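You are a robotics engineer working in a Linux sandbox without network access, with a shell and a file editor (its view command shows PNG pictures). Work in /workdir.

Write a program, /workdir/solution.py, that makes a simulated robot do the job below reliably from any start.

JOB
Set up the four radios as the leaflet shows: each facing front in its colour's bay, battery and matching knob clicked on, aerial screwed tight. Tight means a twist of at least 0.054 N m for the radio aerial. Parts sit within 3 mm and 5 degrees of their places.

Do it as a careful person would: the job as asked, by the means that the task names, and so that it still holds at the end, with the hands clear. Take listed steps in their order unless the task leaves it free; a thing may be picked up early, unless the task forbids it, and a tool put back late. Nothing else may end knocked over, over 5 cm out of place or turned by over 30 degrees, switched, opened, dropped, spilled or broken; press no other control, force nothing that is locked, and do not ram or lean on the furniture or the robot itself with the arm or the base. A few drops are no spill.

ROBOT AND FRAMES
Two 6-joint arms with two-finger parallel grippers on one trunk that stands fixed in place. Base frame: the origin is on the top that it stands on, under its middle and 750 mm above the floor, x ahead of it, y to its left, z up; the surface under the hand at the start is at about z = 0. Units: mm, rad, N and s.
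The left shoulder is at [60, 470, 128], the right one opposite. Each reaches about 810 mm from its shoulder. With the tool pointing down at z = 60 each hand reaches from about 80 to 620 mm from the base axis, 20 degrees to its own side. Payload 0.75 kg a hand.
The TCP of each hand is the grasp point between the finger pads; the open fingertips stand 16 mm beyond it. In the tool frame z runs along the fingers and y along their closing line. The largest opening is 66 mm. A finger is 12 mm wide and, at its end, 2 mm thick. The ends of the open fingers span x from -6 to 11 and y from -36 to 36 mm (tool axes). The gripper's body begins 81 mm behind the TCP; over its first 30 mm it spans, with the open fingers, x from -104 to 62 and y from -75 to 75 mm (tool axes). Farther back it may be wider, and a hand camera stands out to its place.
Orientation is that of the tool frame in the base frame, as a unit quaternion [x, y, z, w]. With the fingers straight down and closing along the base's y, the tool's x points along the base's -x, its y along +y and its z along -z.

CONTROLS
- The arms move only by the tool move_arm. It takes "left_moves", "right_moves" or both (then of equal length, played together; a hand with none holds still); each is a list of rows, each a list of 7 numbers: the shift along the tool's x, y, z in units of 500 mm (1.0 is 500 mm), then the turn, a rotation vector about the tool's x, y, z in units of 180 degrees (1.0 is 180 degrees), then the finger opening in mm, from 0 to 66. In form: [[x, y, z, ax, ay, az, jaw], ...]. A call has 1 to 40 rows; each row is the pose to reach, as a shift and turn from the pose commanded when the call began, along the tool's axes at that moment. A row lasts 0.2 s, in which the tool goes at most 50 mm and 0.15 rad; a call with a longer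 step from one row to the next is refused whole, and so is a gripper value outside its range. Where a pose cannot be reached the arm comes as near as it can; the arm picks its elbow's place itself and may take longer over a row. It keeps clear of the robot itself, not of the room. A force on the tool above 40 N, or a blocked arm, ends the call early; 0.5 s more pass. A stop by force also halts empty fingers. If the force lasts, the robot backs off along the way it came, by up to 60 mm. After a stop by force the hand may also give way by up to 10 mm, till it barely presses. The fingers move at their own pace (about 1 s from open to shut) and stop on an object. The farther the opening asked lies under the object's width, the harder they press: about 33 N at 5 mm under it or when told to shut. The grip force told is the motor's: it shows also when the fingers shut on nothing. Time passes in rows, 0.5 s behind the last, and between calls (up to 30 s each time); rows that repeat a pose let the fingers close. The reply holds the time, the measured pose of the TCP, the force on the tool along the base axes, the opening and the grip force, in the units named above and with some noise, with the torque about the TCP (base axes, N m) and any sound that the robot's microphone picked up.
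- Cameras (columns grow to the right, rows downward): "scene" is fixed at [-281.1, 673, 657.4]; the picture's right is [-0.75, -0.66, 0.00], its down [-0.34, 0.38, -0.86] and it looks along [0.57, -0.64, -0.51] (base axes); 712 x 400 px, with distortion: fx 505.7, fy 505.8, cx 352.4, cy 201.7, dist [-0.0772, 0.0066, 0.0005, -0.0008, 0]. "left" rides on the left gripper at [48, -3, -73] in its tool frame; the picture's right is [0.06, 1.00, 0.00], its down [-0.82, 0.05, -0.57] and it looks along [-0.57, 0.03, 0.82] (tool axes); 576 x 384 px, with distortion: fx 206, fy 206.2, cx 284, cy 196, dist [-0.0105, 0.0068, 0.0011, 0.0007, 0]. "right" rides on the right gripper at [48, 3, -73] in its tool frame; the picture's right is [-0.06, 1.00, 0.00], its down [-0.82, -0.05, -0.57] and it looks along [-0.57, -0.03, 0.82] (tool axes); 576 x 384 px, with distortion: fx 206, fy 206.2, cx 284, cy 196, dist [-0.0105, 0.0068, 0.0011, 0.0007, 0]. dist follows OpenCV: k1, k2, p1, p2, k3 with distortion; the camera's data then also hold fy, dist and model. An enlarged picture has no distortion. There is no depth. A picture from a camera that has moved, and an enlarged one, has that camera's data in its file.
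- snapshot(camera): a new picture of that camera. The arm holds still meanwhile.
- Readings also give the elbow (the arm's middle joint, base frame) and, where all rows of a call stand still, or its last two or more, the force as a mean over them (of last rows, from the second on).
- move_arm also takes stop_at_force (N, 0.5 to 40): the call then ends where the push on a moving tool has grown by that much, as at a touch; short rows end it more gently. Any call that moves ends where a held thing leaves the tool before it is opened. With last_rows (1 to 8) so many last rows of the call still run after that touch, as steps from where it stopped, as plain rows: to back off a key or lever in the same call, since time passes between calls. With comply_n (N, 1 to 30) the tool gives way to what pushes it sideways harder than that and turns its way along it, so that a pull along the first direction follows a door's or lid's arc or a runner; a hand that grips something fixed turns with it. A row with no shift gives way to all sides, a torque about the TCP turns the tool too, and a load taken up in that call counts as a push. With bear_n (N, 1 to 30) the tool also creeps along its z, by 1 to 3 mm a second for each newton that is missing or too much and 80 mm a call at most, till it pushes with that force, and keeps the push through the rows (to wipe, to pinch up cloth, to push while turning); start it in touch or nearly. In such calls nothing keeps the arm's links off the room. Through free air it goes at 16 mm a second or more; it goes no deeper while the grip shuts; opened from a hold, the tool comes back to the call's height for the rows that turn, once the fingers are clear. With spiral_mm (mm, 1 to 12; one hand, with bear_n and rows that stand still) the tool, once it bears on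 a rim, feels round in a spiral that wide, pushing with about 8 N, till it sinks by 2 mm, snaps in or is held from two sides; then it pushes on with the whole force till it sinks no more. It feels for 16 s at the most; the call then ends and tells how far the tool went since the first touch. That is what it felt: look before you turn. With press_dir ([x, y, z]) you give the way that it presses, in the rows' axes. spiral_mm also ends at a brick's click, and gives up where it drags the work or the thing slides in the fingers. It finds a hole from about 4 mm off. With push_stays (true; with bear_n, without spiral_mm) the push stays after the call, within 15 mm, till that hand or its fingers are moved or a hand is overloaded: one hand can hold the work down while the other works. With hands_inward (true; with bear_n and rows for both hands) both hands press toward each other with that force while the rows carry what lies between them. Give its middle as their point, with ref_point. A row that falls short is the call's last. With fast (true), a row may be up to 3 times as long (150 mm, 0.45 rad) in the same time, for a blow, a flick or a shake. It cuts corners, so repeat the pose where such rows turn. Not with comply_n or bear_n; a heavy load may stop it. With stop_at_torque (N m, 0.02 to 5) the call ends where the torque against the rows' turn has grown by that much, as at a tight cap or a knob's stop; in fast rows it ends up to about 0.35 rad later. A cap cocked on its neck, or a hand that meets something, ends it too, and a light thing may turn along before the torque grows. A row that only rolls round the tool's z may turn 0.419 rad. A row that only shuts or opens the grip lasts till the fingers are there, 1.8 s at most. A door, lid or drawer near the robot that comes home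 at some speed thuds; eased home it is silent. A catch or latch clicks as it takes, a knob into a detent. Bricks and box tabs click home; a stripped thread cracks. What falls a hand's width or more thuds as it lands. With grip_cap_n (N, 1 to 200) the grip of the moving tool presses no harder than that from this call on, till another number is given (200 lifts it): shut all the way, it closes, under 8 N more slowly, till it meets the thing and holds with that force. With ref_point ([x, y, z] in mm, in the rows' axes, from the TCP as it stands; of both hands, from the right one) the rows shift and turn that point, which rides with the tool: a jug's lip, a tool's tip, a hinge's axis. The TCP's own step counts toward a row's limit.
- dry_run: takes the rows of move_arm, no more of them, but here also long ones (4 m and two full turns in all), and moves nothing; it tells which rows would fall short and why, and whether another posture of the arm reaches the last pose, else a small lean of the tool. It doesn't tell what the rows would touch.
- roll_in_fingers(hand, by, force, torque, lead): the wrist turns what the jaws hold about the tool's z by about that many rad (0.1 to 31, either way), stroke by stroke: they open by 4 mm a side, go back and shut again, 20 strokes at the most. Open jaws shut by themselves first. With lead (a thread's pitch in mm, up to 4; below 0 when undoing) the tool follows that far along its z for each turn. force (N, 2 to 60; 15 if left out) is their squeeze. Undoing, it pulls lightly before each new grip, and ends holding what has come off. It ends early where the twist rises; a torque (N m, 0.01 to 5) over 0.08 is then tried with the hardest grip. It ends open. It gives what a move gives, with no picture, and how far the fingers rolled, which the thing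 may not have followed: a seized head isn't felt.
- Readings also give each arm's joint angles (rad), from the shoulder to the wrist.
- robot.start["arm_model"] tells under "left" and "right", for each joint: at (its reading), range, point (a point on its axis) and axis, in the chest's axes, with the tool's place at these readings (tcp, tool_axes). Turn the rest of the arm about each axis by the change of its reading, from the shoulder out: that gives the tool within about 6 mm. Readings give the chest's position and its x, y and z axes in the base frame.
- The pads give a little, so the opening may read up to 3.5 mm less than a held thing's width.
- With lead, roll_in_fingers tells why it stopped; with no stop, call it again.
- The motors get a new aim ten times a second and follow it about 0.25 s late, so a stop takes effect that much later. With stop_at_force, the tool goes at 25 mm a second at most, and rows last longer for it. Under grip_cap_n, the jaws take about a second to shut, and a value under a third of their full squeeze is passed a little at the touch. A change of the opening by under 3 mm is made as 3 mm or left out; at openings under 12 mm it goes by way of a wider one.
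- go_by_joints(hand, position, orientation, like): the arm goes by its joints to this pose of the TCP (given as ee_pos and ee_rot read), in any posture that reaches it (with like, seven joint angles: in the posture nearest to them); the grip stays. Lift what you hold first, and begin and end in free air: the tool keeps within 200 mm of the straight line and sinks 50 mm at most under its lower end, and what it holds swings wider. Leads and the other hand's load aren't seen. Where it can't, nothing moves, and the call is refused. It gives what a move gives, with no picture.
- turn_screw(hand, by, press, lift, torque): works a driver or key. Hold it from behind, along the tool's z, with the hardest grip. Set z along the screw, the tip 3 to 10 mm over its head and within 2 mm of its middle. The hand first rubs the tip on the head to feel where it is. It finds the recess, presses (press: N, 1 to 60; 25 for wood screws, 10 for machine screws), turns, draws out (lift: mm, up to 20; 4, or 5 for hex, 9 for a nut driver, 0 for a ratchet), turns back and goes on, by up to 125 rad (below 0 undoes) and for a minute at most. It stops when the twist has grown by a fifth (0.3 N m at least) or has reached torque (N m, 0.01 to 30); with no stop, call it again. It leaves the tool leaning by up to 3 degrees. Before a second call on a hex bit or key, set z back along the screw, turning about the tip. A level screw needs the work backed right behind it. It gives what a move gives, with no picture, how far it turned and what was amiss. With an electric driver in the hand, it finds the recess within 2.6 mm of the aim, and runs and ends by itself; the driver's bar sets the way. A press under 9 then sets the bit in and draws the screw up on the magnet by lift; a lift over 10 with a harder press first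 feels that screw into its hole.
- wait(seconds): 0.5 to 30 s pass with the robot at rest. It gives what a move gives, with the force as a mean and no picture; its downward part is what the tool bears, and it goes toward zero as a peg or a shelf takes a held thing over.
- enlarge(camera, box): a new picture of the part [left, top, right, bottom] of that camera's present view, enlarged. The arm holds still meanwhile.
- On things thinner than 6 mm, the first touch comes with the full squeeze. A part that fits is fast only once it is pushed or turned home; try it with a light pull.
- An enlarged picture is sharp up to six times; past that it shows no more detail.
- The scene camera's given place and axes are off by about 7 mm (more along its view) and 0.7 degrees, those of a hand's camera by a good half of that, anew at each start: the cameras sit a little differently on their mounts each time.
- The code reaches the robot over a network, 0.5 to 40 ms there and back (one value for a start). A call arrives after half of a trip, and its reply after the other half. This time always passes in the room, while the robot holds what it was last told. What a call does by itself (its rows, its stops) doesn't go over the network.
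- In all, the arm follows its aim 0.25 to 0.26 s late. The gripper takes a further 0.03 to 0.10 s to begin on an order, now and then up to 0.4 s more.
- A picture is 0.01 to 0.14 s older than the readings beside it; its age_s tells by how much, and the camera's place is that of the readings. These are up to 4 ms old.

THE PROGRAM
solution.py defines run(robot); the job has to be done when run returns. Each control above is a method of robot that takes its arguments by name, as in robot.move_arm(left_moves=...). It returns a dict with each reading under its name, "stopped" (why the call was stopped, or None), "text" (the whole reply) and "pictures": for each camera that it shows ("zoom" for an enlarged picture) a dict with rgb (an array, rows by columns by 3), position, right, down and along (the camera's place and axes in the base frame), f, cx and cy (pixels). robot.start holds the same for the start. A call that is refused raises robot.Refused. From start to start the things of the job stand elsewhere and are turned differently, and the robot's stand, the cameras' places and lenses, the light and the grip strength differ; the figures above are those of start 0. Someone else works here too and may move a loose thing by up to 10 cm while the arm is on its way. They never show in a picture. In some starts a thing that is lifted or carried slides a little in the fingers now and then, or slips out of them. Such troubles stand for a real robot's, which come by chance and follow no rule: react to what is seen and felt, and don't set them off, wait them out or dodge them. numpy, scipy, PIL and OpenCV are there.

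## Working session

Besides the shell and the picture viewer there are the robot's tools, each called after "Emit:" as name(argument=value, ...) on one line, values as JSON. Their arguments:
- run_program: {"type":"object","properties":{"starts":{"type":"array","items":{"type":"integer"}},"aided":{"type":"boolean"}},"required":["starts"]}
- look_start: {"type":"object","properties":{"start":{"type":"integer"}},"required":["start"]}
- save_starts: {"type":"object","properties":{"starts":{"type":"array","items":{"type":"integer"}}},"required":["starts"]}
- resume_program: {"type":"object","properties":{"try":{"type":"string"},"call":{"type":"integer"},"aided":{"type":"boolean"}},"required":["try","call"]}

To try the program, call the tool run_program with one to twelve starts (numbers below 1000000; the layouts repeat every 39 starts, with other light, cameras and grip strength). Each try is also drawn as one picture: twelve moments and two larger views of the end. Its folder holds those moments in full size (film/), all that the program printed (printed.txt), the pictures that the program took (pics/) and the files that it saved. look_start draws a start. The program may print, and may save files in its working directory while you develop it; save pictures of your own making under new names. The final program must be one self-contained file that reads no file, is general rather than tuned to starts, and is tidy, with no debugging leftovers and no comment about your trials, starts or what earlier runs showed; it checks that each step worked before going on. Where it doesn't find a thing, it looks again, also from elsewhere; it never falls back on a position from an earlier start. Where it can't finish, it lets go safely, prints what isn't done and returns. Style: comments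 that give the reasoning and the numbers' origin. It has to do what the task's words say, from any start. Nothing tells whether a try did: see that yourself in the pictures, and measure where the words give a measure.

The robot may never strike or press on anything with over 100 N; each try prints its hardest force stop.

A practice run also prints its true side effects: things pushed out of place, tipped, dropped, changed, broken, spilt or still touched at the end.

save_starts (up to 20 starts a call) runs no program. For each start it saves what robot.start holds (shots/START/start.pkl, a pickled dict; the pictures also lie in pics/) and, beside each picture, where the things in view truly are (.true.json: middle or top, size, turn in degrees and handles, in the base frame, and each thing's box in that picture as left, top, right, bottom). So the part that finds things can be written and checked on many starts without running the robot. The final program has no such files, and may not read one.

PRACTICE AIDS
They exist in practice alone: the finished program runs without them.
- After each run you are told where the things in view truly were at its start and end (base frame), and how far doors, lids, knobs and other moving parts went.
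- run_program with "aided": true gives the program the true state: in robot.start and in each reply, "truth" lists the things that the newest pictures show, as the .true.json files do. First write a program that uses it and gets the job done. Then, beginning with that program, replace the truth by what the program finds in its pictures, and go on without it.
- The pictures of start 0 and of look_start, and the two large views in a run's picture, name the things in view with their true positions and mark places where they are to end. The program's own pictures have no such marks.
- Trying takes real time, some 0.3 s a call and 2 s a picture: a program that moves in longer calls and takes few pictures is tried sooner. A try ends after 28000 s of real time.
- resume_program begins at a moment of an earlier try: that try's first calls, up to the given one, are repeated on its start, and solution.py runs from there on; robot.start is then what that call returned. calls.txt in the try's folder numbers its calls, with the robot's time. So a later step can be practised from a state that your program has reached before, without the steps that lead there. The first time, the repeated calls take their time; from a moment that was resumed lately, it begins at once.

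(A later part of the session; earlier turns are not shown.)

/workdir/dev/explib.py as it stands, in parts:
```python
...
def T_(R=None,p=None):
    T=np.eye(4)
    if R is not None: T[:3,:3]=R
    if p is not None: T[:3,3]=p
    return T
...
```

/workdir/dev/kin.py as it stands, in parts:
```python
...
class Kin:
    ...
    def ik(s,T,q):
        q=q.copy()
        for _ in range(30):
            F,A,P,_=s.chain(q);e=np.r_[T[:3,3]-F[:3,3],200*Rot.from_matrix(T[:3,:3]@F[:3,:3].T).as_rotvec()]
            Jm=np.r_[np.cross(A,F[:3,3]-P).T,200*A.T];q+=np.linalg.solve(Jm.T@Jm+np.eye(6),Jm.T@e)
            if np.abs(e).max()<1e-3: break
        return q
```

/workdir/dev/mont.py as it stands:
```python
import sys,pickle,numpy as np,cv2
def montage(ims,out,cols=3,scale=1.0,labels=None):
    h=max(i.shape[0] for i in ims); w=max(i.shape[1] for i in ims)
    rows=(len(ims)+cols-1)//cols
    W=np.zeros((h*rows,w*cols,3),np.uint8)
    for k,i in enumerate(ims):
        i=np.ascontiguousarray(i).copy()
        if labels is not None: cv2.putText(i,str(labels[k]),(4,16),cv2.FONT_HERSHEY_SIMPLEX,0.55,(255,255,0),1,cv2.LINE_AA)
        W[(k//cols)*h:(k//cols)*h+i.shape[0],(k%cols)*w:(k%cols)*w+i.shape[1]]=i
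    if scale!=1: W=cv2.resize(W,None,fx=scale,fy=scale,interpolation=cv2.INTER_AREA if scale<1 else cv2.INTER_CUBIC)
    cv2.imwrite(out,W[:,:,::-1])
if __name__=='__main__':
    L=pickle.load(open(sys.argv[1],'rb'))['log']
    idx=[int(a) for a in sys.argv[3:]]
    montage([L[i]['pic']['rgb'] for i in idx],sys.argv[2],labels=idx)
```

Emit:
run_program(starts=[0,16])

```text
start 0: the program ran to its end; ended at 176 s after 160 calls; force stops 2, the hardest at 46 N; side effects: none; picture: runs/007_start0/film.png
truly, at the start (base frame, mm): radio charger middle [258.0, -42.0, 17.0], turned -96.0 degrees; red crew radio middle [368.0, -425.0, 63.0], turned -90.0 degrees; yellow crew radio middle [364.0, 319.0, 63.0], turned -90.0 degrees; green crew radio middle [383.0, -301.0, 63.0], turned -149.0 degrees; blue crew radio middle [376.0, 210.0, 63.0], turned -2.0 degrees; radio battery middle [298.0, -425.0, 55.0], turned -90.0 degrees; red channel knob middle [220.0, 292.0, 18.0], turned -90.0 degrees; radio aerial middle [224.0, -396.0, 40.0], turned -90.0 degrees; yellow channel knob middle [220.0, 172.0, 18.0], turned -90.0 degrees; radio battery middle [298.0, -305.0, 55.0], turned -90.0 degrees; green channel knob middle [222.0, -428.0, 18.0], turned -59.0 degrees; radio aerial middle [224.0, -276.0, 40.0], turned -90.0 degrees; radio battery middle [294.0, 199.0, 55.0], turned -90.0 degrees; blue channel knob middle [224.0, -332.0, 18.0], turned -90.0 degrees; radio aerial middle [220.0, 228.0, 40.0], turned -90.0 degrees; crew radio parts board middle [296.0, -365.0, 12.0], turned -90.0 degrees
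truly, at the end (base frame, mm): radio charger middle [258.0, -42.0, 17.0], turned -96.0 degrees; red crew radio middle [368.0, -425.0, 63.0], turned -90.0 degrees; yellow crew radio middle [364.0, 319.0, 63.0], turned -90.0 degrees; green crew radio middle [383.0, -301.0, 63.0], turned -149.0 degrees; blue crew radio middle [376.0, 210.0, 63.0], turned -2.0 degrees; radio battery middle [298.0, -425.0, 55.0], turned -90.0 degrees; radio aerial middle [224.0, -396.0, 40.0], turned -90.0 degrees; radio battery middle [294.0, 319.0, 55.0], turned -90.0 degrees; yellow channel knob middle [220.0, 172.0, 18.0], turned -90.0 degrees; radio aerial middle [220.0, 348.0, 40.0], turned -90.0 degrees; radio battery middle [298.0, -305.0, 55.0], turned -90.0 degrees; green channel knob middle [222.0, -428.0, 18.0], turned -59.0 degrees; radio aerial middle [224.0, -276.0, 40.0], turned -90.0 degrees; blue channel knob middle [224.0, -332.0, 18.0], turned -90.0 degrees; crew radio parts board middle [296.0, -365.0, 12.0], turned -90.0 degrees; crew radio parts board middle [292.0, 259.0, 12.0], turned -90.0 degrees
right hand would fall short: row 2 (row 2: the arm would meet the robot's body; short by 86.0 mm and 0.0 rad; no clear posture reaches the last pose from here)
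ght_joint angles: [1.37, 0.223, 0.0, 2.046, -0.012, 0.843, 1.375]
right_elbow: [85.0, -348.0, 407.2]
right joints allow a turn about the tool's z of: [1.571, -4.363]
chest position: [0.0, 0.1, 128.1]
chest axes: [[1.0, 0.0, 0.0], [0.0, 1.0, 0.0], [0.0, 0.0, 1.0]]
stops so far: 1, the hardest at 46 N
stopped in row 2 (right hand): the force on the tool changed by as much as was asked; the commanded pose now lies on the row's line, as far along as the tool got
right_joint angles: [0.106, -0.391, 0.0, 1.845, 0.04, 1.674, 0.112]
right_elbow: [0.9, -475.9, 428.1]
left joints allow a turn about the tool's z of: [4.363, -1.571]
chest position: [0.0, 0.1, 128.1]
chest axes: [[1.0, 0.0, 0.0], [0.0, 1.0, 0.0], [0.0, 0.0, 1.0]]
stops so far: 2, the hardest at 46 N
stopped in row 2 (left hand): the force on the tool changed by as much as was asked; the commanded pose now lies on the row's line, as far along as the tool got

start 16: the program ran to its end; ended at 173 s after 161 calls; force stops 2, the hardest at 47 N; side effects: none; picture: runs/007_start16/film.png
truly, at the start (base frame, mm): radio charger middle [293.0, -9.0, 17.0], turned -93.0 degrees; red crew radio middle [367.0, -372.0, 63.0], turned -90.0 degrees; yellow crew radio middle [367.0, 372.0, 63.0], turned -90.0 degrees; green crew radio middle [367.0, -252.0, 63.0], turned -90.0 degrees; blue crew radio middle [367.0, 252.0, 63.0], turned -90.0 degrees; radio battery middle [297.0, -372.0, 55.0], turned -90.0 degrees; red channel knob middle [223.0, 344.0, 18.0], turned -90.0 degrees; radio aerial middle [223.0, -344.0, 40.0], turned -90.0 degrees; radio battery middle [297.0, 372.0, 55.0], turned -90.0 degrees; yellow channel knob middle [223.0, 224.0, 18.0], turned -90.0 degrees; radio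 aerial middle [223.0, 400.0, 40.0], turned -90.0 degrees; radio battery middle [297.0, -252.0, 55.0], turned -90.0 degrees; green channel knob middle [223.0, -400.0, 18.0], turned -90.0 degrees; radio aerial middle [223.0, -224.0, 40.0], turned -90.0 degrees; radio battery middle [297.0, 252.0, 55.0], turned -90.0 degrees; blue channel knob middle [223.0, -280.0, 18.0], turned -90.0 degrees
truly, at the end (base frame, mm): radio charger middle [293.0, -9.0, 17.0], turned -93.0 degrees; red crew radio middle [367.0, -372.0, 63.0], turned -90.0 degrees; yellow crew radio middle [367.0, 372.0, 63.0], turned -90.0 degrees; green crew radio middle [367.0, -252.0, 63.0], turned -90.0 degrees; blue crew radio middle [367.0, 252.0, 63.0], turned -90.0 degrees; radio battery middle [297.0, -372.0, 55.0], turned -90.0 degrees; red channel knob middle [223.0, 344.0, 18.0], turned -90.0 degrees; radio aerial middle [223.0, -344.0, 40.0], turned -90.0 degrees; radio battery middle [297.0, 372.0, 55.0], turned -90.0 degrees; yellow channel knob middle [223.0, 224.0, 18.0], turned -90.0 degrees; radio aerial middle [223.0, 400.0, 40.0], turned -90.0 degrees; radio battery middle [297.0, -252.0, 55.0], turned -90.0 degrees; green channel knob middle [223.0, -400.0, 18.0], turned -90.0 degrees; radio aerial middle [223.0, -224.0, 40.0], turned -90.0 degrees; radio battery middle [297.0, 252.0, 55.0], turned -90.0 degrees; blue channel knob middle [223.0, -280.0, 18.0], turned -90.0 degrees
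right hand would fall short: row 2 (row 2: the arm would meet the robot's body; short by 85.0 mm and 0.0 rad; no clear posture reaches the last pose from here)
ight_joint angles: [1.377, 0.215, 0.0, 2.033, -0.01, 0.86, 1.374]
right_elbow: [83.7, -350.0, 408.0]
right joints allow a turn about the tool's z of: [1.571, -4.363]
chest position: [0.2, 0.1, 127.9]
chest axes: [[1.0, 0.0, 0.0], [0.0, 1.0, 0.0], [0.0, 0.0, 1.0]]
stops so far: 1, the hardest at 47 N
stopped in row 2 (right hand): the force on the tool changed by as much as was asked; the commanded pose now lies on the row's line, as far along as the tool got
gles: [0.138, -0.375, 0.0, 1.805, 0.03, 1.705, 0.136]
right_elbow: [5.8, -478.0, 429.0]
left joints allow a turn about the tool's z of: [4.363, -1.571]
chest position: [0.2, 0.1, 127.9]
chest axes: [[1.0, 0.0, 0.0001], [0.0, 1.0, 0.0001], [-0.0001, -0.0001, 1.0]]
stops so far: 2, the hardest at 47 N
stopped in row 2 (left hand): the force on the tool changed by as much as was asked; the commanded pose now lies on the row's line, as far along as the tool got
```

```bash
cd /workdir; ls; ls dev runs; cat dev/explib.py; cat dev/kin.py; cat dev/e4.py
```

```text
dev
pics
runs
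shots
solution.py
start0
dev:
cal0.py
cal1.py
cal10.py
cal11.py
cal2.py
cal3.py
cal4.py
cal5.py
cal6.py
cal7.py
cal8.py
cal9.py
calx.pkl
cam_true.pkl
e1.py
e2.py
e3.py
e4.py
explib.py
geo.pkl
kin.py
mont.py
vis.py

runs:
002_start1
003_start0
004_start0
005_start0
005_start16
005_start7
006_start7
007_start0
007_start16
import numpy as np, pickle, math
from scipy.spatial.transform import Rotation as Rot
def T_(R=None,p=None):
    T=np.eye(4)
    if R is not None: T[:3,:3]=R
    if p is not None: T[:3,3]=p
    return T
def down(yaw=0,tilt=0,roll=0):
    R0=np.diag([-1.,1,-1])
    return Rot.from_euler('z',yaw,degrees=True).as_matrix()@R0@Rot.from_euler('yx',[tilt,roll],degrees=True).as_matrix()
LOG=[];VERB=False
class A:
    def __init__(s,robot,h):
        s.robot=robot;s.h=h;s.r=robot.start;s.jaw=66
        s.C=s.meas()
    def meas(s):
        return T_(Rot.from_quat(s.r[s.h+'_ee_rot']).as_matrix(),s.r[s.h+'_ee_pos'])
    def go(s,T,jaw=None,step=35,rstep=0.12,hold=1,**kw):
        if jaw is not None: s.jaw=jaw
        D=np.linalg.inv(s.C)@T
        rv=Rot.from_matrix(D[:3,:3]).as_rotvec(); t=D[:3,3]
        n=max(1,int(math.ceil(max(np.linalg.norm(t)/step,np.linalg.norm(rv)/rstep))))
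        rows=[list(t*i/n/500)+list(rv*i/n/np.pi)+[s.jaw] for i in range(1,n+1)]
        rows+= [rows[-1]]*hold
        s.r=s.robot.move_arm(**{s.h+'_moves':[[float(x) for x in r] for r in rows]},**kw)
        s.C=T.copy()
        M=s.meas(); E=np.linalg.inv(T)@M
        if VERB: print(s.h,'go',T[:3,3].round(1),'err',(M[:3,3]-T[:3,3]).round(1),np.degrees(T[:3,:3]@Rot.from_matrix(E[:3,:3]).as_rotvec()).round(2),'F',s.r[s.h+'_wrist_force'],s.r['stopped'], 'w',s.r[s.h+'_gripper_width'])
        return s.r
    def snap(s,box=None,tag=''):
        if box is None:
            r=s.robot.snapshot(camera=s.h); p=r['pictures'][s.h]
        else:
            r=s.robot.enlarge(camera=s.h,box=[int(b) for b in box]); p=r['pictures']['zoom']
        LOG.append(dict(h=s.h,pic=p,q=s.r[s.h+'_joint angles'],M=s.meas(),C=s.C.copy(),truth=r.get('truth'),tag=tag,box=box,w=s.r[s.h+'_gripper_width'],F=s.r[s.h+'_wrist_force']))
        s.last=p if box is None else getattr(s,'last',None)
        return p
    def zoom_at(s,P,half,tag=''):
        p=s.last; d=np.array(P)-p['position']; z=d@p['along']
        u=p['cx']+p['f']*(d@p['right'])/z; v=p['cy']+p['f']*(d@p['down'])/z
        w=max(48,half*p['f']/z*1.5); h=w/1.5
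        u=np.clip(u,w,576-w); v=np.clip(v,h,384-h)
        return s.snap([u-w,v-h,u+w,v+h],tag)
def save(robot):
    pickle.dump(dict(log=LOG,start={k:v for k,v in robot.start.items()}),open('log.pkl','wb'))
import sys; sys.path.insert(0,'dev')
from vis import *
J=[0,1,3,4,5,6]
class Kin:
    def __init__(s,start,h):
        m=start['arm_model'][h];s.at=np.array(m['at'])[J];s.pt=np.array(m['point'])[J]+start['chest position'];s.ax=unit(np.array(m['axis'])[J])
        R=np.array(m['tool_axes']);U,_,V=np.linalg.svd(R.T);s.T0=T_(U@V,np.array(m['tcp'])+start['chest position'])
    def chain(s,q):
        T=np.eye(4);A=[];P=[];Ts=[]
        for a,p,d in zip(s.ax,s.pt,q-s.at):
            A.append(T[:3,:3]@a);P.append(ap(T,p));R=cv2.Rodrigues(a*d)[0];T=T@T_(R,p-R@p);Ts.append(T)
        return T@s.T0,np.array(A),np.array(P),Ts
    def fk(s,q): return s.chain(q)[0]
    def ik(s,T,q):
        q=q.copy()
        for _ in range(30):
            F,A,P,_=s.chain(q);e=np.r_[T[:3,3]-F[:3,3],200*Rot.from_matrix(T[:3,:3]@F[:3,:3].T).as_rotvec()]
            Jm=np.r_[np.cross(A,F[:3,3]-P).T,200*A.T];q+=np.linalg.solve(Jm.T@Jm+np.eye(6),Jm.T@e)
            if np.abs(e).max()<1e-3: break
        return q
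import cv2
J=[0,1,3,4,5,6]
def unit(v): return v/np.maximum(np.linalg.norm(v,axis=-1,keepdims=True),1e-9)
def ap(T,P): return np.asarray(P,float)@T[:3,:3].T+T[:3,3]
class Kin:
    def __init__(s,start,h):
        m=start['arm_model'][h];s.at=np.array(m['at'])[J];s.pt=np.array(m['point'])[J]+start['chest position'];s.ax=unit(np.array(m['axis'])[J])
        R=np.array(m['tool_axes']);U,_,V=np.linalg.svd(R.T);s.T0=T_(U@V,np.array(m['tcp'])+start['chest position'])
    def chain(s,q):
        T=np.eye(4);A=[];P=[];Ts=[]
        for a,p,d in zip(s.ax,s.pt,q-s.at):
            A.append(T[:3,:3]@a);P.append(ap(T,p));R=cv2.Rodrigues(a*d)[0];T=T@T_(R,p-R@p);Ts.append(T)
        return T@s.T0,np.array(A),np.array(P),Ts
    def fk(s,q): return s.chain(q)[0]
    def ik(s,T,q):
        q=q.copy()
        for _ in range(30):
            F,A,P,_=s.chain(q);e=np.r_[T[:3,3]-F[:3,3],200*Rot.from_matrix(T[:3,:3]@F[:3,:3].T).as_rotvec()]
            Jm=np.r_[np.cross(A,F[:3,3]-P).T,200*A.T];q+=np.linalg.solve(Jm.T@Jm+np.eye(6),Jm.T@e)
            if np.abs(e).max()<1e-3: break
        return q
def run(robot):
    ML=[]
    def rec(a,tag): ML.append((a.h,tag,a.C.copy(),{k:v for k,v in a.r.items() if k not in('pictures','truth')}))
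    R=A(robot,'right');L=A(robot,'left')
    L.go(T_(down(0,0),[300,430,260]))
    for a,sg in ((R,-1),(L,1)):
        k=Kin(robot.start,a.h)
        for P,yaw in (([250,sg*330,200],0),([260,sg*120,170],60),([270,-sg*20,150],-sg*90)):
            a.go(T_(down(yaw,0),P),hold=2);rec(a,'arr')
            q0=k.ik(a.C,np.array(a.r[a.h+'_joint angles'])[J])
            for d in (2,2.2,2.4,2.4,1.8,1.2,0.6,0,-0.6,-1.2,-1.8,-2,-2,-1.4,-0.8,-0.2,0.4,1,1.6):
                a.go(k.fk(q0+np.radians(d)*np.array([.4,1,-.8,.5,.6,.5])),hold=0);rec(a,'step')
            a.r=robot.wait(seconds=3);rec(a,'wait')
        if a is R:
            r=robot.dry_run(right_moves=[[0,0,0.02,0,0,0,66],[0,0.6,0,0,0,0,66]]);print(r['text'])
        a.go(T_(down(0,0),[130,sg*120,150]),jaw=0);a.go(T_(down(0,0),[130,sg*120,40]),hold=2);rec(a,'arr')
        for z in (30,25,20,15,10,5,0,-5,-10,-15,-20,-25,-15,-5,5,15,25,40):
            a.go(T_(down(0,0),[130,sg*120,z]),hold=1);rec(a,'press')
            if a.r['stopped']: break
        a.go(T_(down(0,0),[130,sg*120,24]),hold=1);rec(a,'arr')
        a.go(a.C,hold=10,bear_n=12);rec(a,'bear');print(a.r['text'][-300:])
        a.r=robot.wait(seconds=1);rec(a,'wait')
        a.go(T_(None,[0,0,40])@a.C,hold=1);rec(a,'up')
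        a.go(T_(None,[0,0,-60])@a.C,hold=1,stop_at_force=5);rec(a,'stop');print(a.r['stopped'])
        a.go(T_(None,[0,0,150])@a.C,hold=1);rec(a,'up')
        a.go(T_(down(0,0),[300,sg*430,260]),jaw=66)
    pickle.dump((ML,{k:v for k,v in robot.start.items() if k!='pictures'}),open('ml.pkl','wb'))
```

```bash
cd /workdir; cat dev/vis.py; cat dev/cal8.py
```

```text
"""Offline edge machinery (calibration)."""
import numpy as np, cv2, math
from scipy.spatial.transform import Rotation as Rot
def T_(R=None,p=None):
    T=np.eye(4)
    if R is not None: T[:3,:3]=R
    if p is not None: T[:3,3]=p
    return T
def inv(T): return T_(T[:3,:3].T,-T[:3,:3].T@T[:3,3])
def ap(T,P): return np.asarray(P,float)@T[:3,:3].T+T[:3,3]
def ex(v): return T_(cv2.Rodrigues(np.asarray(v[3:],float))[0],v[:3])
def lg(T): return np.r_[T[:3,3],Rot.from_matrix(T[:3,:3]).as_rotvec()]
def planar(x,y,z,yaw): return ex([x,y,z,0,0,np.radians(yaw)])
def unit(v): return v/np.maximum(np.linalg.norm(v,axis=-1,keepdims=True),1e-9)
class View:
    def __init__(s,p):
        s.rgb=p['rgb']; s.img=cv2.GaussianBlur(p['rgb'].astype(np.float32),(0,0),0.7)
        s.h,s.w=s.rgb.shape[:2]; s.f=p['f']; s.fy=p.get('fy',p['f']); s.c=(p['cx'],p['cy']); s.dist=p.get('dist')
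        R=np.stack([p['right'],p['down'],p['along']],1); U,_,V=np.linalg.svd(R); s.read=T_(U@V,p['position'])
    def proj(s,Pc):
        z=np.maximum(Pc[...,2],1.0);x=Pc[...,0]/z;y=Pc[...,1]/z
        if s.dist is not None:
            k1,k2,p1,p2,_=s.dist;r2=np.minimum(x*x+y*y,4);g=1+k1*r2+k2*r2*r2
            x,y=x*g+2*p1*x*y+p2*(r2+2*x*x),y*g+p1*(r2+2*y*y)+2*p2*x*y
        return np.stack([s.c[0]+s.f*x,s.c[1]+s.fy*y],-1)
    def sample(s,uv,img=None):
        uv=uv.astype(np.float32)
        return cv2.remap(s.img if img is None else img,uv[...,0],uv[...,1],cv2.INTER_LINEAR,borderMode=cv2.BORDER_REPLICATE)
AX=np.eye(3)
def box_outline(lo,hi,r,eye,n=None,sp=2.5):
    lo=np.array(lo,float);hi=np.array(hi,float);out=[]
    for a in range(3):
        b,c=(a+1)%3,(a+2)%3
        k=max(3,int((hi[a]-lo[a]+0.37)/sp)); t=np.linspace(lo[a]+r+1,hi[a]-r-1,k)
        for sb in (-1,1):
            for sc in (-1,1):
                E=np.zeros((k,3));E[:,a]=t;E[:,b]=hi[b]-r if sb>0 else lo[b]+r;E[:,c]=hi[c]-r if sc>0 else lo[c]+r
                n1=AX[b]*sb;n2=AX[c]*sc;v=eye-E[0];a1=v@n1-r;a2=v@n2-r
                ok=a1>0 or a2>0
                if a1>0 and a2>0: m=(n1+n2)/math.sqrt(2);kind=1
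                else:
                    m=unit(np.cross(v,AX[a]));m=m*np.sign(m@(n1+n2));kind=0
                name='xyz'[b]+'-+'[sb>0]+'xyz'[c]+'-+'[sc>0]
                out.append((E+r*m,np.tile(AX[a],(k,1)),np.tile(m,(k,1)),np.full(k,ok),np.full(k,kind),name))
    return out
def cyl_outline(c,z0,z1,r0,r1,rr,eye,sp=2.5,n=24):
    c=np.array([c[0],c[1],0.]);out=[];th=np.arange(n)*2*np.pi/n
    rad=np.stack([np.cos(th),np.sin(th),0*th],1);tan=np.stack([-np.sin(th),np.cos(th),0*th],1)
    for z,r,sg,nm in ((z1,r1,1,'top'),(z0,r0,-1,'bot')):
        E=c+rad*(r-rr)+AX[2]*(z-sg*rr);v=eye-E;a1=(v*rad).sum(1)-rr;a2=v[:,2]*sg-rr
        bis=(rad+AX[2]*sg)/math.sqrt(2);m=unit(np.cross(v,tan));m*=np.sign((m*bis).sum(1))[:,None]
        cre=(a1>0)&(a2>0);m[cre]=bis[cre]
        out.append((E+rr*m,tan,m,(a1>0)|(a2>0),cre*1,nm))
    k=max(3,int((z1-z0+0.37)/sp));t=np.linspace(0,1,k)*(z1-z0-2*rr-1)+z0+rr+.5;r=r0+(r1-r0)*(t-z0)/(z1-z0)
    v=eye-c;d=math.hypot(v[0],v[1]);re=r0+(r1-r0)*(v[2]-z0)/(z1-z0)
    for sg in (-1,1):
        a=math.atan2(v[1],v[0])+sg*math.acos(np.clip(re/max(d,1e-6),-1,1));m=np.array([math.cos(a),math.sin(a),0])
        out.append((c+r[:,None]*m+t[:,None]*AX[2],np.tile(unit(AX[2]+m*(r1-r0)/(z1-z0)),(k,1)),np.tile(m,(k,1)),np.full(k,d>abs(re)+1),np.zeros(k,int),'side'))
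    return out
def poly_outline(C,nrm,eye,sp=2.5,inset=1.0,closed=True):
    C=np.array(C,float);out=[];mid=C.mean(0)
    for i in range(len(C) if closed else len(C)-1):
        A,B=C[i],C[(i+1)%len(C)];Ln=np.linalg.norm(B-A);d=(B-A)/Ln;k=max(3,int((Ln+0.37)/sp))
        P=A+np.linspace(inset,Ln-inset,k)[:,None]*d;m=(mid-A);m=-unit(m-d*(m@d))
        ok=True if nrm is None else unit(eye-mid)@nrm>0.12
        out.append((P,np.tile(d,(k,1)),np.tile(m,(k,1)),np.full(k,ok),np.full(k,2),f'e{i}'))
    return out
def outline(prims,eye,sp=2.5):
    parts=[];names=[]
    for p in prims:
        if p[0]=='box': o=box_outline(p[2],p[3],p[4],eye,sp=sp)
        elif p[0]=='cyl': o=cyl_outline(*p[2:8],eye,sp=sp)
        else: o=poly_outline(p[2],p[3],eye,sp=sp)
        for e in o:
            parts.append(e[:5]);names+=[p[1]+':'+e[5]]*len(e[0])
    return [np.concatenate([q[i] for q in parts]) for i in range(5)]+[np.array(names)]
def hidden(prims,P,eye,shrink=0.7):
    d=eye-P;H=np.zeros(len(P),bool);Ln=np.linalg.norm(d,axis=1);t0=0.3/Ln
    d=np.where(np.abs(d)<1e-9,1e-9,d)
    for p in prims:
        if p[0]=='box':
            s=shrink+0.3*p[4];a=(np.array(p[2])+s-P)/d;b=(np.array(p[3])-s-P)/d
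            H|=np.maximum(np.minimum(a,b).max(1),t0)<np.minimum(np.maximum(a,b).min(1),1)
        elif p[0]=='cyl':
            s=shrink+0.3*p[7];r=min(p[5],p[6])-s;q=P[:,:2]-p[2];A=(d[:,:2]**2).sum(1);B=(q*d[:,:2]).sum(1);D=B*B-A*((q*q).sum(1)-r*r);sq=np.sqrt(np.maximum(D,0))
            a=(p[3]+s-P[:,2])/d[:,2];b=(p[4]-s-P[:,2])/d[:,2]
            H|=(D>0)&(np.maximum(np.maximum((-B-sq)/A,np.minimum(a,b)),t0)<np.minimum(np.minimum((-B+sq)/A,np.maximum(a,b)),1))
    return H
def search(view,Tcb,P,D,rng):
    """strongest edge near each projected sample: returns point, normal, strength, inside flag"""
    uv=view.proj(ap(Tcb,P));t=unit(view.proj(ap(Tcb,P+0.2*D))-uv);n=np.stack([-t[:,1],t[:,0]],1)
    s=np.arange(-rng-1.5,rng+1.51,0.5)
    pr=sum(view.sample(uv[:,None]+s[None,:,None]*n[:,None]+k*t[:,None]) for k in (-1.5,0,1.5))/3
    g=np.linalg.norm(pr[:,2:]-pr[:,:-2],axis=2);s=s[1:-1]
    pk=(g[:,1:-1]>=g[:,:-2])&(g[:,1:-1]>g[:,2:])
    sc=np.where(pk,np.sqrt(g[:,1:-1])*np.exp(-0.5*(s[1:-1]/rng)**2),0);j=sc.argmax(1)+1;i=np.arange(len(j))
    a,b,c=g[i,j-1],g[i,j],g[i,j+1];off=s[j]+0.5*np.clip(0.5*(a-c)/np.minimum(a-2*b+c,-1e-6),-1,1)
    ins=(uv[:,0]>3)&(uv[:,0]<view.w-4)&(uv[:,1]>3)&(uv[:,1]<view.h-4)&(ap(Tcb,P)[:,2]>10)
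    return uv+off[:,None]*n,n,np.where(sc.max(1)>0,b,0),ins
def draw(view,uv,col=(255,0,255),im=None,k=2):
    if im is None: im=cv2.resize(view.rgb,None,fx=k,fy=k,interpolation=cv2.INTER_CUBIC)
    for u,v in uv:
        if -5<u<view.w+5 and -5<v<view.h+5: cv2.circle(im,(int(round(((u+.5)*k-.5)*16)),int(round(((v+.5)*k-.5)*16))),12,col,-1,cv2.LINE_AA,4)
    return im
from kin import *
import pickle
from mont import montage
from scipy.optimize import least_squares
np.set_printoptions(suppress=True,linewidth=200,precision=2)
S6=np.array([1,1,1,.01745,.01745,.01745])
def grav(k,q):
    F,A,P,Ts=k.chain(q)
    pts=[((P[1]+P[2])/2,0.8,1),((P[2]+P[3])/2,0.33,2),((P[3]+P[4])/2,0.41,3),((P[4]+P[5])/2,0.12,4),(ap(F,[-10,0,-100]),0.9,5)]
    return np.array([sum(A[j]@np.cross(p-P[j],[0,0,-9.81*m])/1000 for p,m,l in pts if l>=j) for j in range(6)])
X=pickle.load(open('dev/calx.pkl','rb'))['005_start0','right','+sag'][:30].reshape(5,6)
D=pickle.load(open('runs/004_start0/log.pkl','rb'));L=D['log'];k=Kin(D['start'],'right')
def cam(i):
    l=L[i];v=View(l['pic']);q=np.array(l['q'])[J]
    v.T=k.fk(q+np.radians(X[0]+X[2]*grav(k,q)))@inv(k.fk(q))@v.read@ex(X[1]*S6);return v
def radio(g):
    return [('box','sleeve',(-g['sw'],-g['sd'],0),(g['sw'],g['sd'],g['sh']),g['sr']),
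            ('box','tower',(-g['tw']+g['tx'],g['ty0'],g['sh']-5),(g['tw']+g['tx'],g['ty1'],g['th']),g['tr']),
            ('cyl','stud',(g['ax'],g['ay']),g['th']-2,g['ah'],g['ar'],g['ar'],0.8),
            ('cyl','shaft',(g['kx'],g['ky']),g['th']-2,g['kh'],g['kr'],g['kr'],0.8),
            ('poly','pocket',[(-g['pw'],g['py0'],g['sh']),(g['pw'],g['py0'],g['sh']),(g['pw'],g['py1'],g['sh']),(-g['pw'],g['py1'],g['sh'])],AX[2])]
GR=dict(sw=27,sd=20,tx=0,sh=50,sr=1,tw=26,ty0=-18,ty1=1,th=98,tr=1.5,ax=-14,ay=-8,ah=106,ar=3,kx=14,ky=-8,kh=107,kr=3,pw=24,py0=2,py1=17)
def battery(g):
    return [('box','plug',(-g['pw'],g['py0'],0),(g['pw'],g['py1'],g['ph']+3),g['pr']),('box','pack',(-g['w'],-g['d'],g['ph']),(g['w'],g['d'],g['h']),g['r']),
            ('box','holder',(-g['hw'],g['hy0'],-2),(g['hw'],g['hy1'],g['hh']),g['hr'])]
GB=dict(w=26,d=8.5,h=92,pw=23,py0=-7,py1=7,ph=36,pr=1,r=1.5,hw=28,hy0=-12,hy1=12,hh=14,hr=1)
def knob(g): return [('cyl','knob',(0,0),0,g['h'],g['r0'],g['r1'],g['rr'])]
GK=dict(h=17,r0=8.5,r1=8.3,rr=1.2)
def aerial(g): return [('cyl','foot',(0,0),0,g['h1'],g['r0'],g['r1'],.3),('cyl','whip',(0,0),g['h2'],g['h'],g['r2'],g['r3'],g['rr']),('cyl','ring',(0,0),-1,g['rh'],g['rg'],g['rg'],.5)]
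GA=dict(h=62,h1=30,r0=7,r1=6.5,h2=34,r2=5.5,r3=5,rr=2,rh=12,rg=12)
def show(v,Tb,pr,k=2,im=None):
    Tcb=inv(v.T)@Tb;eye=inv(Tcb)[:3,3];P,Dd,O,ok,kind,nm=outline(pr,eye,2.);ok&=~hidden(pr,P,eye)
    return draw(v,v.proj(ap(Tcb,P[ok])),k=k,im=im)
if __name__=='__main__':
    ims=[show(cam(i),planar(368,-425,9,-90),radio(GR),1) for i in (3,5,8)]
    ims+=[show(cam(i),planar(298,-425,9,-90),battery(GB),1) for i in (7,10)]
    ims+=[show(cam(13),planar(224,-332,9,-90),knob(GK),1),show(cam(11),planar(224,-396,9,-90),aerial(GA),1),show(cam(14),planar(224,-276,9,-90),aerial(GA),1)]
    ims+=[show(cam(2),planar(383,-301,9,-149),radio(GR),1)]
    montage(ims,'pics/a.png')
```

```bash
cd /workdir; cat > dev/an4.py <<'E'
from kin import *
import pickle,sys
np.set_printoptions(suppress=True,linewidth=220,precision=2)
ML,st=pickle.load(open(f'runs/007_start{sys.argv[1]}/ml.pkl','rb'))
K={h:Kin(st,h) for h in('left','right')}
for h,tag,C,r in ML:
    if h!=sys.argv[2]: continue
    q=np.array(r[h+'_joint angles'])[J];qc=K[h].ik(C,q)
    M=T_(Rot.from_quat(r[h+'_ee_rot']).as_matrix(),r[h+'_ee_pos'])
    print(f'{tag:5s} t={r["time_s"]:.1f}',C[:3,3].round(1),'dp',(M[:3,3]-C[:3,3]).round(1),'dq',np.degrees(q-qc),'F',r[h+'_wrist_force'],r[h+'_wrist_torque'],(r['stopped'] or '')[:30])
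E
python dev/an4.py 0 right | tail -56; cat runs/007_start0/printed.txt | head -20
```

```text
arr   t=24.0 [ 260. -120.  170.] dp [-0.6 -1.6 -1.5] dq [ 0.14 -0.33  0.69 -0.52 -0.5   0.6 ] F [-1.5, -2.9, -1.6] [0.05, 0.0, -0.02] 
step  t=24.7 [ 254.  -112.   164.1] dp [ 1.  -3.4 -1.4] dq [ 0.03 -0.56  1.03 -0.83 -0.72  0.11] F [-0.7, -3.8, -1.4] [0.09, -0.04, 0.03] 
step  t=25.4 [ 253.4 -111.2  163.6] dp [ 1.4 -3.3 -1.7] dq [-0.05 -0.58  1.07 -0.93 -0.84  0.01] F [-1.2, -3.7, -1.3] [0.05, -0.04, 0.02] 
step  t=26.2 [ 252.8 -110.5  163. ] dp [ 1.3 -3.5 -0.9] dq [-0.02 -0.67  1.   -0.8  -0.73 -0.09] F [-1.5, -3.8, -1.7] [0.05, -0.09, -0.01] 
step  t=26.9 [ 252.8 -110.5  163. ] dp [ 1.3 -3.4 -0.8] dq [-0.02 -0.67  1.   -0.8  -0.73 -0.09] F [-1.2, -3.2, -1.0] [0.09, -0.07, 0.03] 
step  t=27.7 [ 254.6 -112.8  164.7] dp [-0.  -1.2 -1.5] dq [ 0.22 -0.07  0.35 -0.5  -0.09  0.21] F [-2.4, -2.7, -1.4] [0.07, -0.07, 0.01] 
step  t=28.4 [ 256.5 -115.2  166.5] dp [ 0.2  0.8 -2.8] dq [ 0.29  0.53 -0.36 -0.6   0.1   0.51] F [1.0, 2.3, 1.4] [-0.04, 0.08, -0.07] 
step  t=29.2 [ 258.2 -117.6  168.3] dp [ 0.2  1.9 -5.3] dq [ 0.19  1.13 -0.61 -0.3   0.46  0.47] F [1.5, 2.6, 1.3] [0.01, 0.02, -0.03] 
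step  t=29.9 [ 260. -120.  170.] dp [  0.2   1.9 -10.8] dq [ 0.43  1.73 -0.4  -0.52  0.19  0.48] F [1.4, 3.3, 0.6] [-0.06, 0.08, -0.02] 
step  t=30.7 [ 261.7 -122.4  171.7] dp [  0.1   2.1 -10.7] dq [ 0.38  1.87 -0.48 -0.39  0.38  0.61] F [2.0, 4.1, 1.7] [-0.04, 0.05, -0.03] 
step  t=31.4 [ 263.5 -124.9  173.4] dp [  0.2   2.2 -10.5] dq [ 0.45  1.73 -0.33 -0.49  0.22  0.28] F [1.9, 4.7, 0.9] [-0.07, 0.06, 0.0] 
step  t=32.2 [ 265.1 -127.3  175.2] dp [  0.4   2.4 -10.2] dq [ 0.35  1.93 -0.64 -0.48  0.47  0.52] F [2.1, 3.4, 0.0] [-0.01, 0.06, 0.02] 
step  t=32.9 [ 265.7 -128.2  175.7] dp [ 0.8  2.4 -9.3] dq [ 0.37  1.84 -0.68 -0.61  0.47  0.51] F [0.8, 3.7, 1.5] [-0.09, 0.1, 0.01] 
step  t=33.6 [ 265.7 -128.2  175.7] dp [ 1.   2.1 -9.6] dq [ 0.37  1.72 -0.57 -0.61  0.42  0.51] F [0.9, 4.0, -0.2] [-0.05, 0.08, 0.0] 
step  t=34.4 [ 264.  -125.7  174. ] dp [ 2.3  0.1 -7.9] dq [ 0.13  1.12 -0.09 -0.68 -0.06  0.21] F [1.1, 2.3, 1.1] [-0.13, 0.01, 0.0] 
step  t=35.2 [ 262.3 -123.2  172.3] dp [ 0.9 -1.7 -6. ] dq [ 0.06  0.52  0.39 -0.58 -0.13  0.02] F [-0.6, -0.9, -0.7] [0.03, -0.02, -0.01] 
step  t=36.0 [ 260.6 -120.8  170.6] dp [ 1.3 -2.4 -2.2] dq [ 0.11 -0.08  0.47 -0.88 -0.2   0.41] F [-1.2, -2.9, -1.8] [0.06, -0.07, 0.0] 
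step  t=36.7 [ 258.8 -118.4  168.8] dp [ 0.6 -3.   0.6] dq [ 0.21 -0.68  0.72 -1.   -0.34  0.28] F [-1.7, -1.9, -0.4] [0.03, -0.03, 0.02] 
step  t=37.5 [ 257.  -116.   167.1] dp [ 0.8 -3.1 -0.2] dq [ 0.14 -0.53  0.69 -1.02 -0.29  0.1 ] F [-2.0, -2.5, -2.5] [0.06, -0.04, 0.02] 
step  t=38.2 [ 255.2 -113.6  165.3] dp [ 1.6 -2.8 -0.2] dq [ 0.13 -0.33  0.48 -0.92 -0.25  0.31] F [-2.2, -2.5, -1.2] [0.08, -0.05, 0.02] 
wait  t=41.8 [ 255.2 -113.6  165.3] dp [ 1.  -2.   0.3] dq [ 0.13 -0.33  0.36 -0.8  -0.14  0.31] F [-1.3, -2.0, -0.8] [0.06, -0.06, -0.01] 
arr   t=43.7 [270.  20. 150.] dp [ 1.5 -4.  -0.1] dq [ 0.   -0.62  1.19 -0.79 -0.31  0.27] F [-2.3, -6.5, -1.8] [0.11, -0.06, -0.02] 
step  t=44.4 [260.4  25.4 139.7] dp [ 2.1 -2.6 -0.5] dq [ 0.12 -0.33  0.55 -0.98 -0.07  0.07] F [-2.0, -6.4, -1.6] [0.05, -0.08, 0.02] 
step  t=45.2 [259.5  25.9 138.7] dp [ 2.  -2.4 -0.8] dq [ 0.04 -0.01  0.2  -0.97  0.21  0.03] F [-3.2, -6.9, -2.2] [0.06, -0.08, -0.01] 
step  t=45.9 [258.5  26.4 137.7] dp [ 2.5 -2.6 -0.4] dq [ 0.02 -0.1   0.3  -1.07  0.09 -0.07] F [-1.5, -4.5, -0.8] [0.0, -0.04, -0.01] 
step  t=46.7 [258.5  26.4 137.7] dp [ 2.3 -2.4 -0.4] dq [ 0.02 -0.1   0.3  -1.07  0.09 -0.07] F [-1.9, -4.4, 0.0] [-0.02, 0.0, 0.0] 
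step  t=47.4 [261.4  24.9 140.8] dp [-0.6 -0.9 -3.5] dq [ 0.26  0.5  -0.18 -0.77  0.45  0.23] F [-2.4, -5.1, -1.7] [0.02, -0.03, -0.04] 
step  t=48.2 [264.3  23.3 143.8] dp [-0.9 -0.1 -6.3] dq [ 0.33  1.1  -0.78 -0.58  0.87  0.36] F [-2.1, -4.2, -1.5] [0.03, 0.02, -0.03] 
step  t=48.9 [267.2  21.7 146.9] dp [ -0.3   0.4 -10.8] dq [ 0.28  1.7  -1.08 -0.57  0.94  0.37] F [0.6, 4.3, 1.9] [-0.07, -0.01, 0.03] 
step  t=49.7 [270.  20. 150.] dp [  0.5   1.1 -16.8] dq [ 0.12  2.3  -0.82 -0.27  0.5   0.33] F [2.1, 4.3, 1.7] [-0.04, 0.04, 0.0] 
step  t=50.4 [272.8  18.3 153.1] dp [  0.5   1.4 -21.2] dq [ 0.24  2.9  -1.01 -0.66  0.68  0.05] F [2.2, 5.8, 0.2] [-0.01, 0.05, -0.02] 
step  t=51.1 [275.6  16.5 156.2] dp [  0.7   1.2 -21.2] dq [ 0.2   2.47 -0.29 -0.36  0.13  0.07] F [3.3, 6.8, 1.1] [-0.07, 0.06, -0.03] 
step  t=51.9 [278.4  14.7 159.2] dp [  0.5   1.3 -23.1] dq [ 0.21  2.9  -0.77 -0.57  0.6   0.14] F [-0.2, 3.5, -0.5] [0.1, 0.0, 0.0] 
step  t=52.6 [279.3  14.1 160.2] dp [  0.8   0.9 -19.7] dq [ 0.29  2.36 -0.41 -0.76  0.32  0.24] F [2.7, 6.3, 0.8] [-0.05, 0.03, 0.0] 
step  t=53.4 [279.3  14.1 160.2] dp [  0.8   0.8 -19.8] dq [ 0.29  2.36 -0.41 -0.87  0.32  0.24] F [2.9, 6.5, 1.4] [-0.04, 0.04, -0.01] 
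step  t=54.1 [276.6  15.9 157.2] dp [  2.3  -0.7 -16.2] dq [ 0.05  1.76 -0.05 -0.77  0.08 -0.06] F [-0.9, -1.5, -2.4] [0.03, -0.05, 0.0] 
step  t=54.9 [273.8  17.7 154.1] dp [  2.3  -1.4 -11.1] dq [ 0.1   1.16  0.15 -0.96  0.12 -0.13] F [-1.7, -2.7, -1.6] [0.07, -0.06, 0.02] 
step  t=55.6 [270.9  19.4 151. ] dp [ 3.1 -1.9 -4.2] dq [-0.03  0.56 -0.18 -0.97  0.44 -0.26] F [-1.8, -4.8, -1.3] [0.04, -0.06, 0.02] 
step  t=56.4 [268.1  21.1 147.9] dp [ 2.4 -1.4 -1.6] dq [ 0.02  0.18  0.07 -0.76  0.08 -0.33] F [-2.6, -5.3, -1.9] [0.11, -0.06, 0.01] 
step  t=57.1 [265.2  22.8 144.9] dp [ 2.3 -1.8  0.3] dq [ 0.01 -0.3   0.44 -0.88 -0.28  0.17] F [-0.6, -0.9, -0.5] [-0.06, -0.01, 0.0] 
step  t=57.9 [262.4  24.4 141.8] dp [ 3.4 -2.6 -1.8] dq [-0.12 -0.21  0.75 -0.9  -0.46 -0.07] F [-2.8, -5.6, -1.1] [0.03, -0.08, -0.02] 
wait  t=61.4 [262.4  24.4 141.8] dp [ 3.1 -2.2 -1.8] dq [-0.06 -0.21  0.63 -0.78 -0.46 -0.07] F [-2.0, -4.6, -1.6] [0.05, -0.04, 0.01] 
arr   t=66.7 [ 130. -120.   40.] dp [1.7 1.1 2.1] dq [ 0.11 -0.19 -0.21 -0.74  0.01  0.41] F [-0.3, 0.8, 1.1] [-0.08, 0.03, -0.01] 
press t=67.7 [ 130. -120.   30.] dp [1.8 0.5 2.5] dq [ 0.05 -0.36 -0.09 -0.74  0.18  0.41] F [-0.2, 0.0, 1.9] [-0.06, 0.0, -0.02] 
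press t=68.6 [ 130. -120.   25.] dp [2.2 0.5 2.2] dq [ 0.05 -0.37 -0.01 -0.74 -0.    0.42] F [0.2, 0.8, 1.7] [-0.09, 0.04, -0.04] 
press t=69.5 [ 130. -120.   20.] dp [2.5 0.2 1.9] dq [-0.06 -0.35 -0.03 -0.74 -0.01  0.42] F [-0.2, 0.9, 2.2] [-0.11, 0.03, 0.0] 
press t=70.5 [ 130. -120.   15.] dp [ 2.4 -0.3  2. ] dq [-0.06 -0.39  0.08 -0.74 -0.03  0.42] F [0.6, -0.5, 0.9] [-0.11, 0.04, -0.01] 
press t=71.4 [ 130. -120.   10.] dp [2.5 0.4 5.1] dq [-0.06 -0.79 -0.19 -0.74  0.47  0.42] F [-1.1, -4.2, 19.2] [-0.22, 0.22, 0.08] 
press t=72.4 [ 130. -120.    5.] dp [ 2.5  0.4 10.1] dq [-0.06 -1.43 -0.28 -0.75  1.2   0.42] F [-2.0, -11.4, 30.8] [-0.34, 0.31, 0.1] 
press t=73.4 [ 130. -120.    0.] dp [ 2.6  1.2 15.3] dq [ 0.05 -2.19 -0.4  -0.97  1.58  0.54] F [-0.3, 0.3, 0.0] [0.12, 0.01, -0.04] stopped in row 2 (right hand):
arr   t=74.3 [ 130. -120.   24.] dp [ 1.9 -4.4  5. ] dq [-0.06 -0.78 -0.02 -0.74  1.55  0.3 ] F [0.2, 0.6, -2.0] [0.09, -0.05, 0.01] 
bear  t=77.0 [ 130. -120.   24.] dp [ 3.7  2.4 -8.6] dq [-0.18  0.71  1.13 -0.74 -3.55  0.19] F [0.6, -0.1, 5.5] [0.11, 0.02, -0.01] 
wait  t=78.6 [ 130. -120.   24.] dp [ 3.7  2.4 -8.6] dq [-0.18  0.71  1.13 -0.74 -3.43  0.19] F [-0.4, 0.4, 2.4] [0.12, 0.0, 0.01] 
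up    t=79.7 [ 130. -120.   64.] dp [  2.6  -5.3 -22.3] dq [-0.29  1.98  2.26 -0.74 -3.6   0.18] F [0.4, 0.8, -2.5] [0.09, -0.08, 0.0] 
stop  t=82.5 [ 130. -120.    4.] dp [ 3.7  2.1 11.2] dq [-0.29 -1.84  0.02 -0.75  0.17  0.19] F [-0.2, -3.6, 6.4] [0.04, 0.07, -0.02] stopped in row 2 (right hand):
up    t=84.2 [ 130. -120.  154.] dp [ 1.2 -3.3  1.4] dq [ 0.11 -0.81  0.7  -0.73 -0.1   0.17] F [1.0, -1.2, -2.0] [0.07, -0.01, 0.0] 
right hand would fall short: row 2 (row 2: the arm would meet the robot's body; short by 86.0 mm and 0.0 rad; no clear posture reaches the last pose from here)
ght_joint angles: [1.37, 0.223, 0.0, 2.046, -0.012, 0.843, 1.375]
right_elbow: [85.0, -348.0, 407.2]
right joints allow a turn about the tool's z of: [1.571, -4.363]
chest position: [0.0, 0.1, 128.1]
chest axes: [[1.0, 0.0, 0.0], [0.0, 1.0, 0.0], [0.0, 0.0, 1.0]]
stops so far: 1, the hardest at 46 N
stopped in row 2 (right hand): the force on the tool changed by as much as was asked; the commanded pose now lies on the row's line, as far along as the tool got
right_joint angles: [0.106, -0.391, 0.0, 1.845, 0.04, 1.674, 0.112]
right_elbow: [0.9, -475.9, 428.1]
left joints allow a turn about the tool's z of: [4.363, -1.571]
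chest position: [0.0, 0.1, 128.1]
chest axes: [[1.0, 0.0, 0.0], [0.0, 1.0, 0.0], [0.0, 0.0, 1.0]]
stops so far: 2, the hardest at 46 N
stopped in row 2 (left hand): the force on the tool changed by as much as was asked; the commanded pose now lies on the row's line, as far along as the tool got
```

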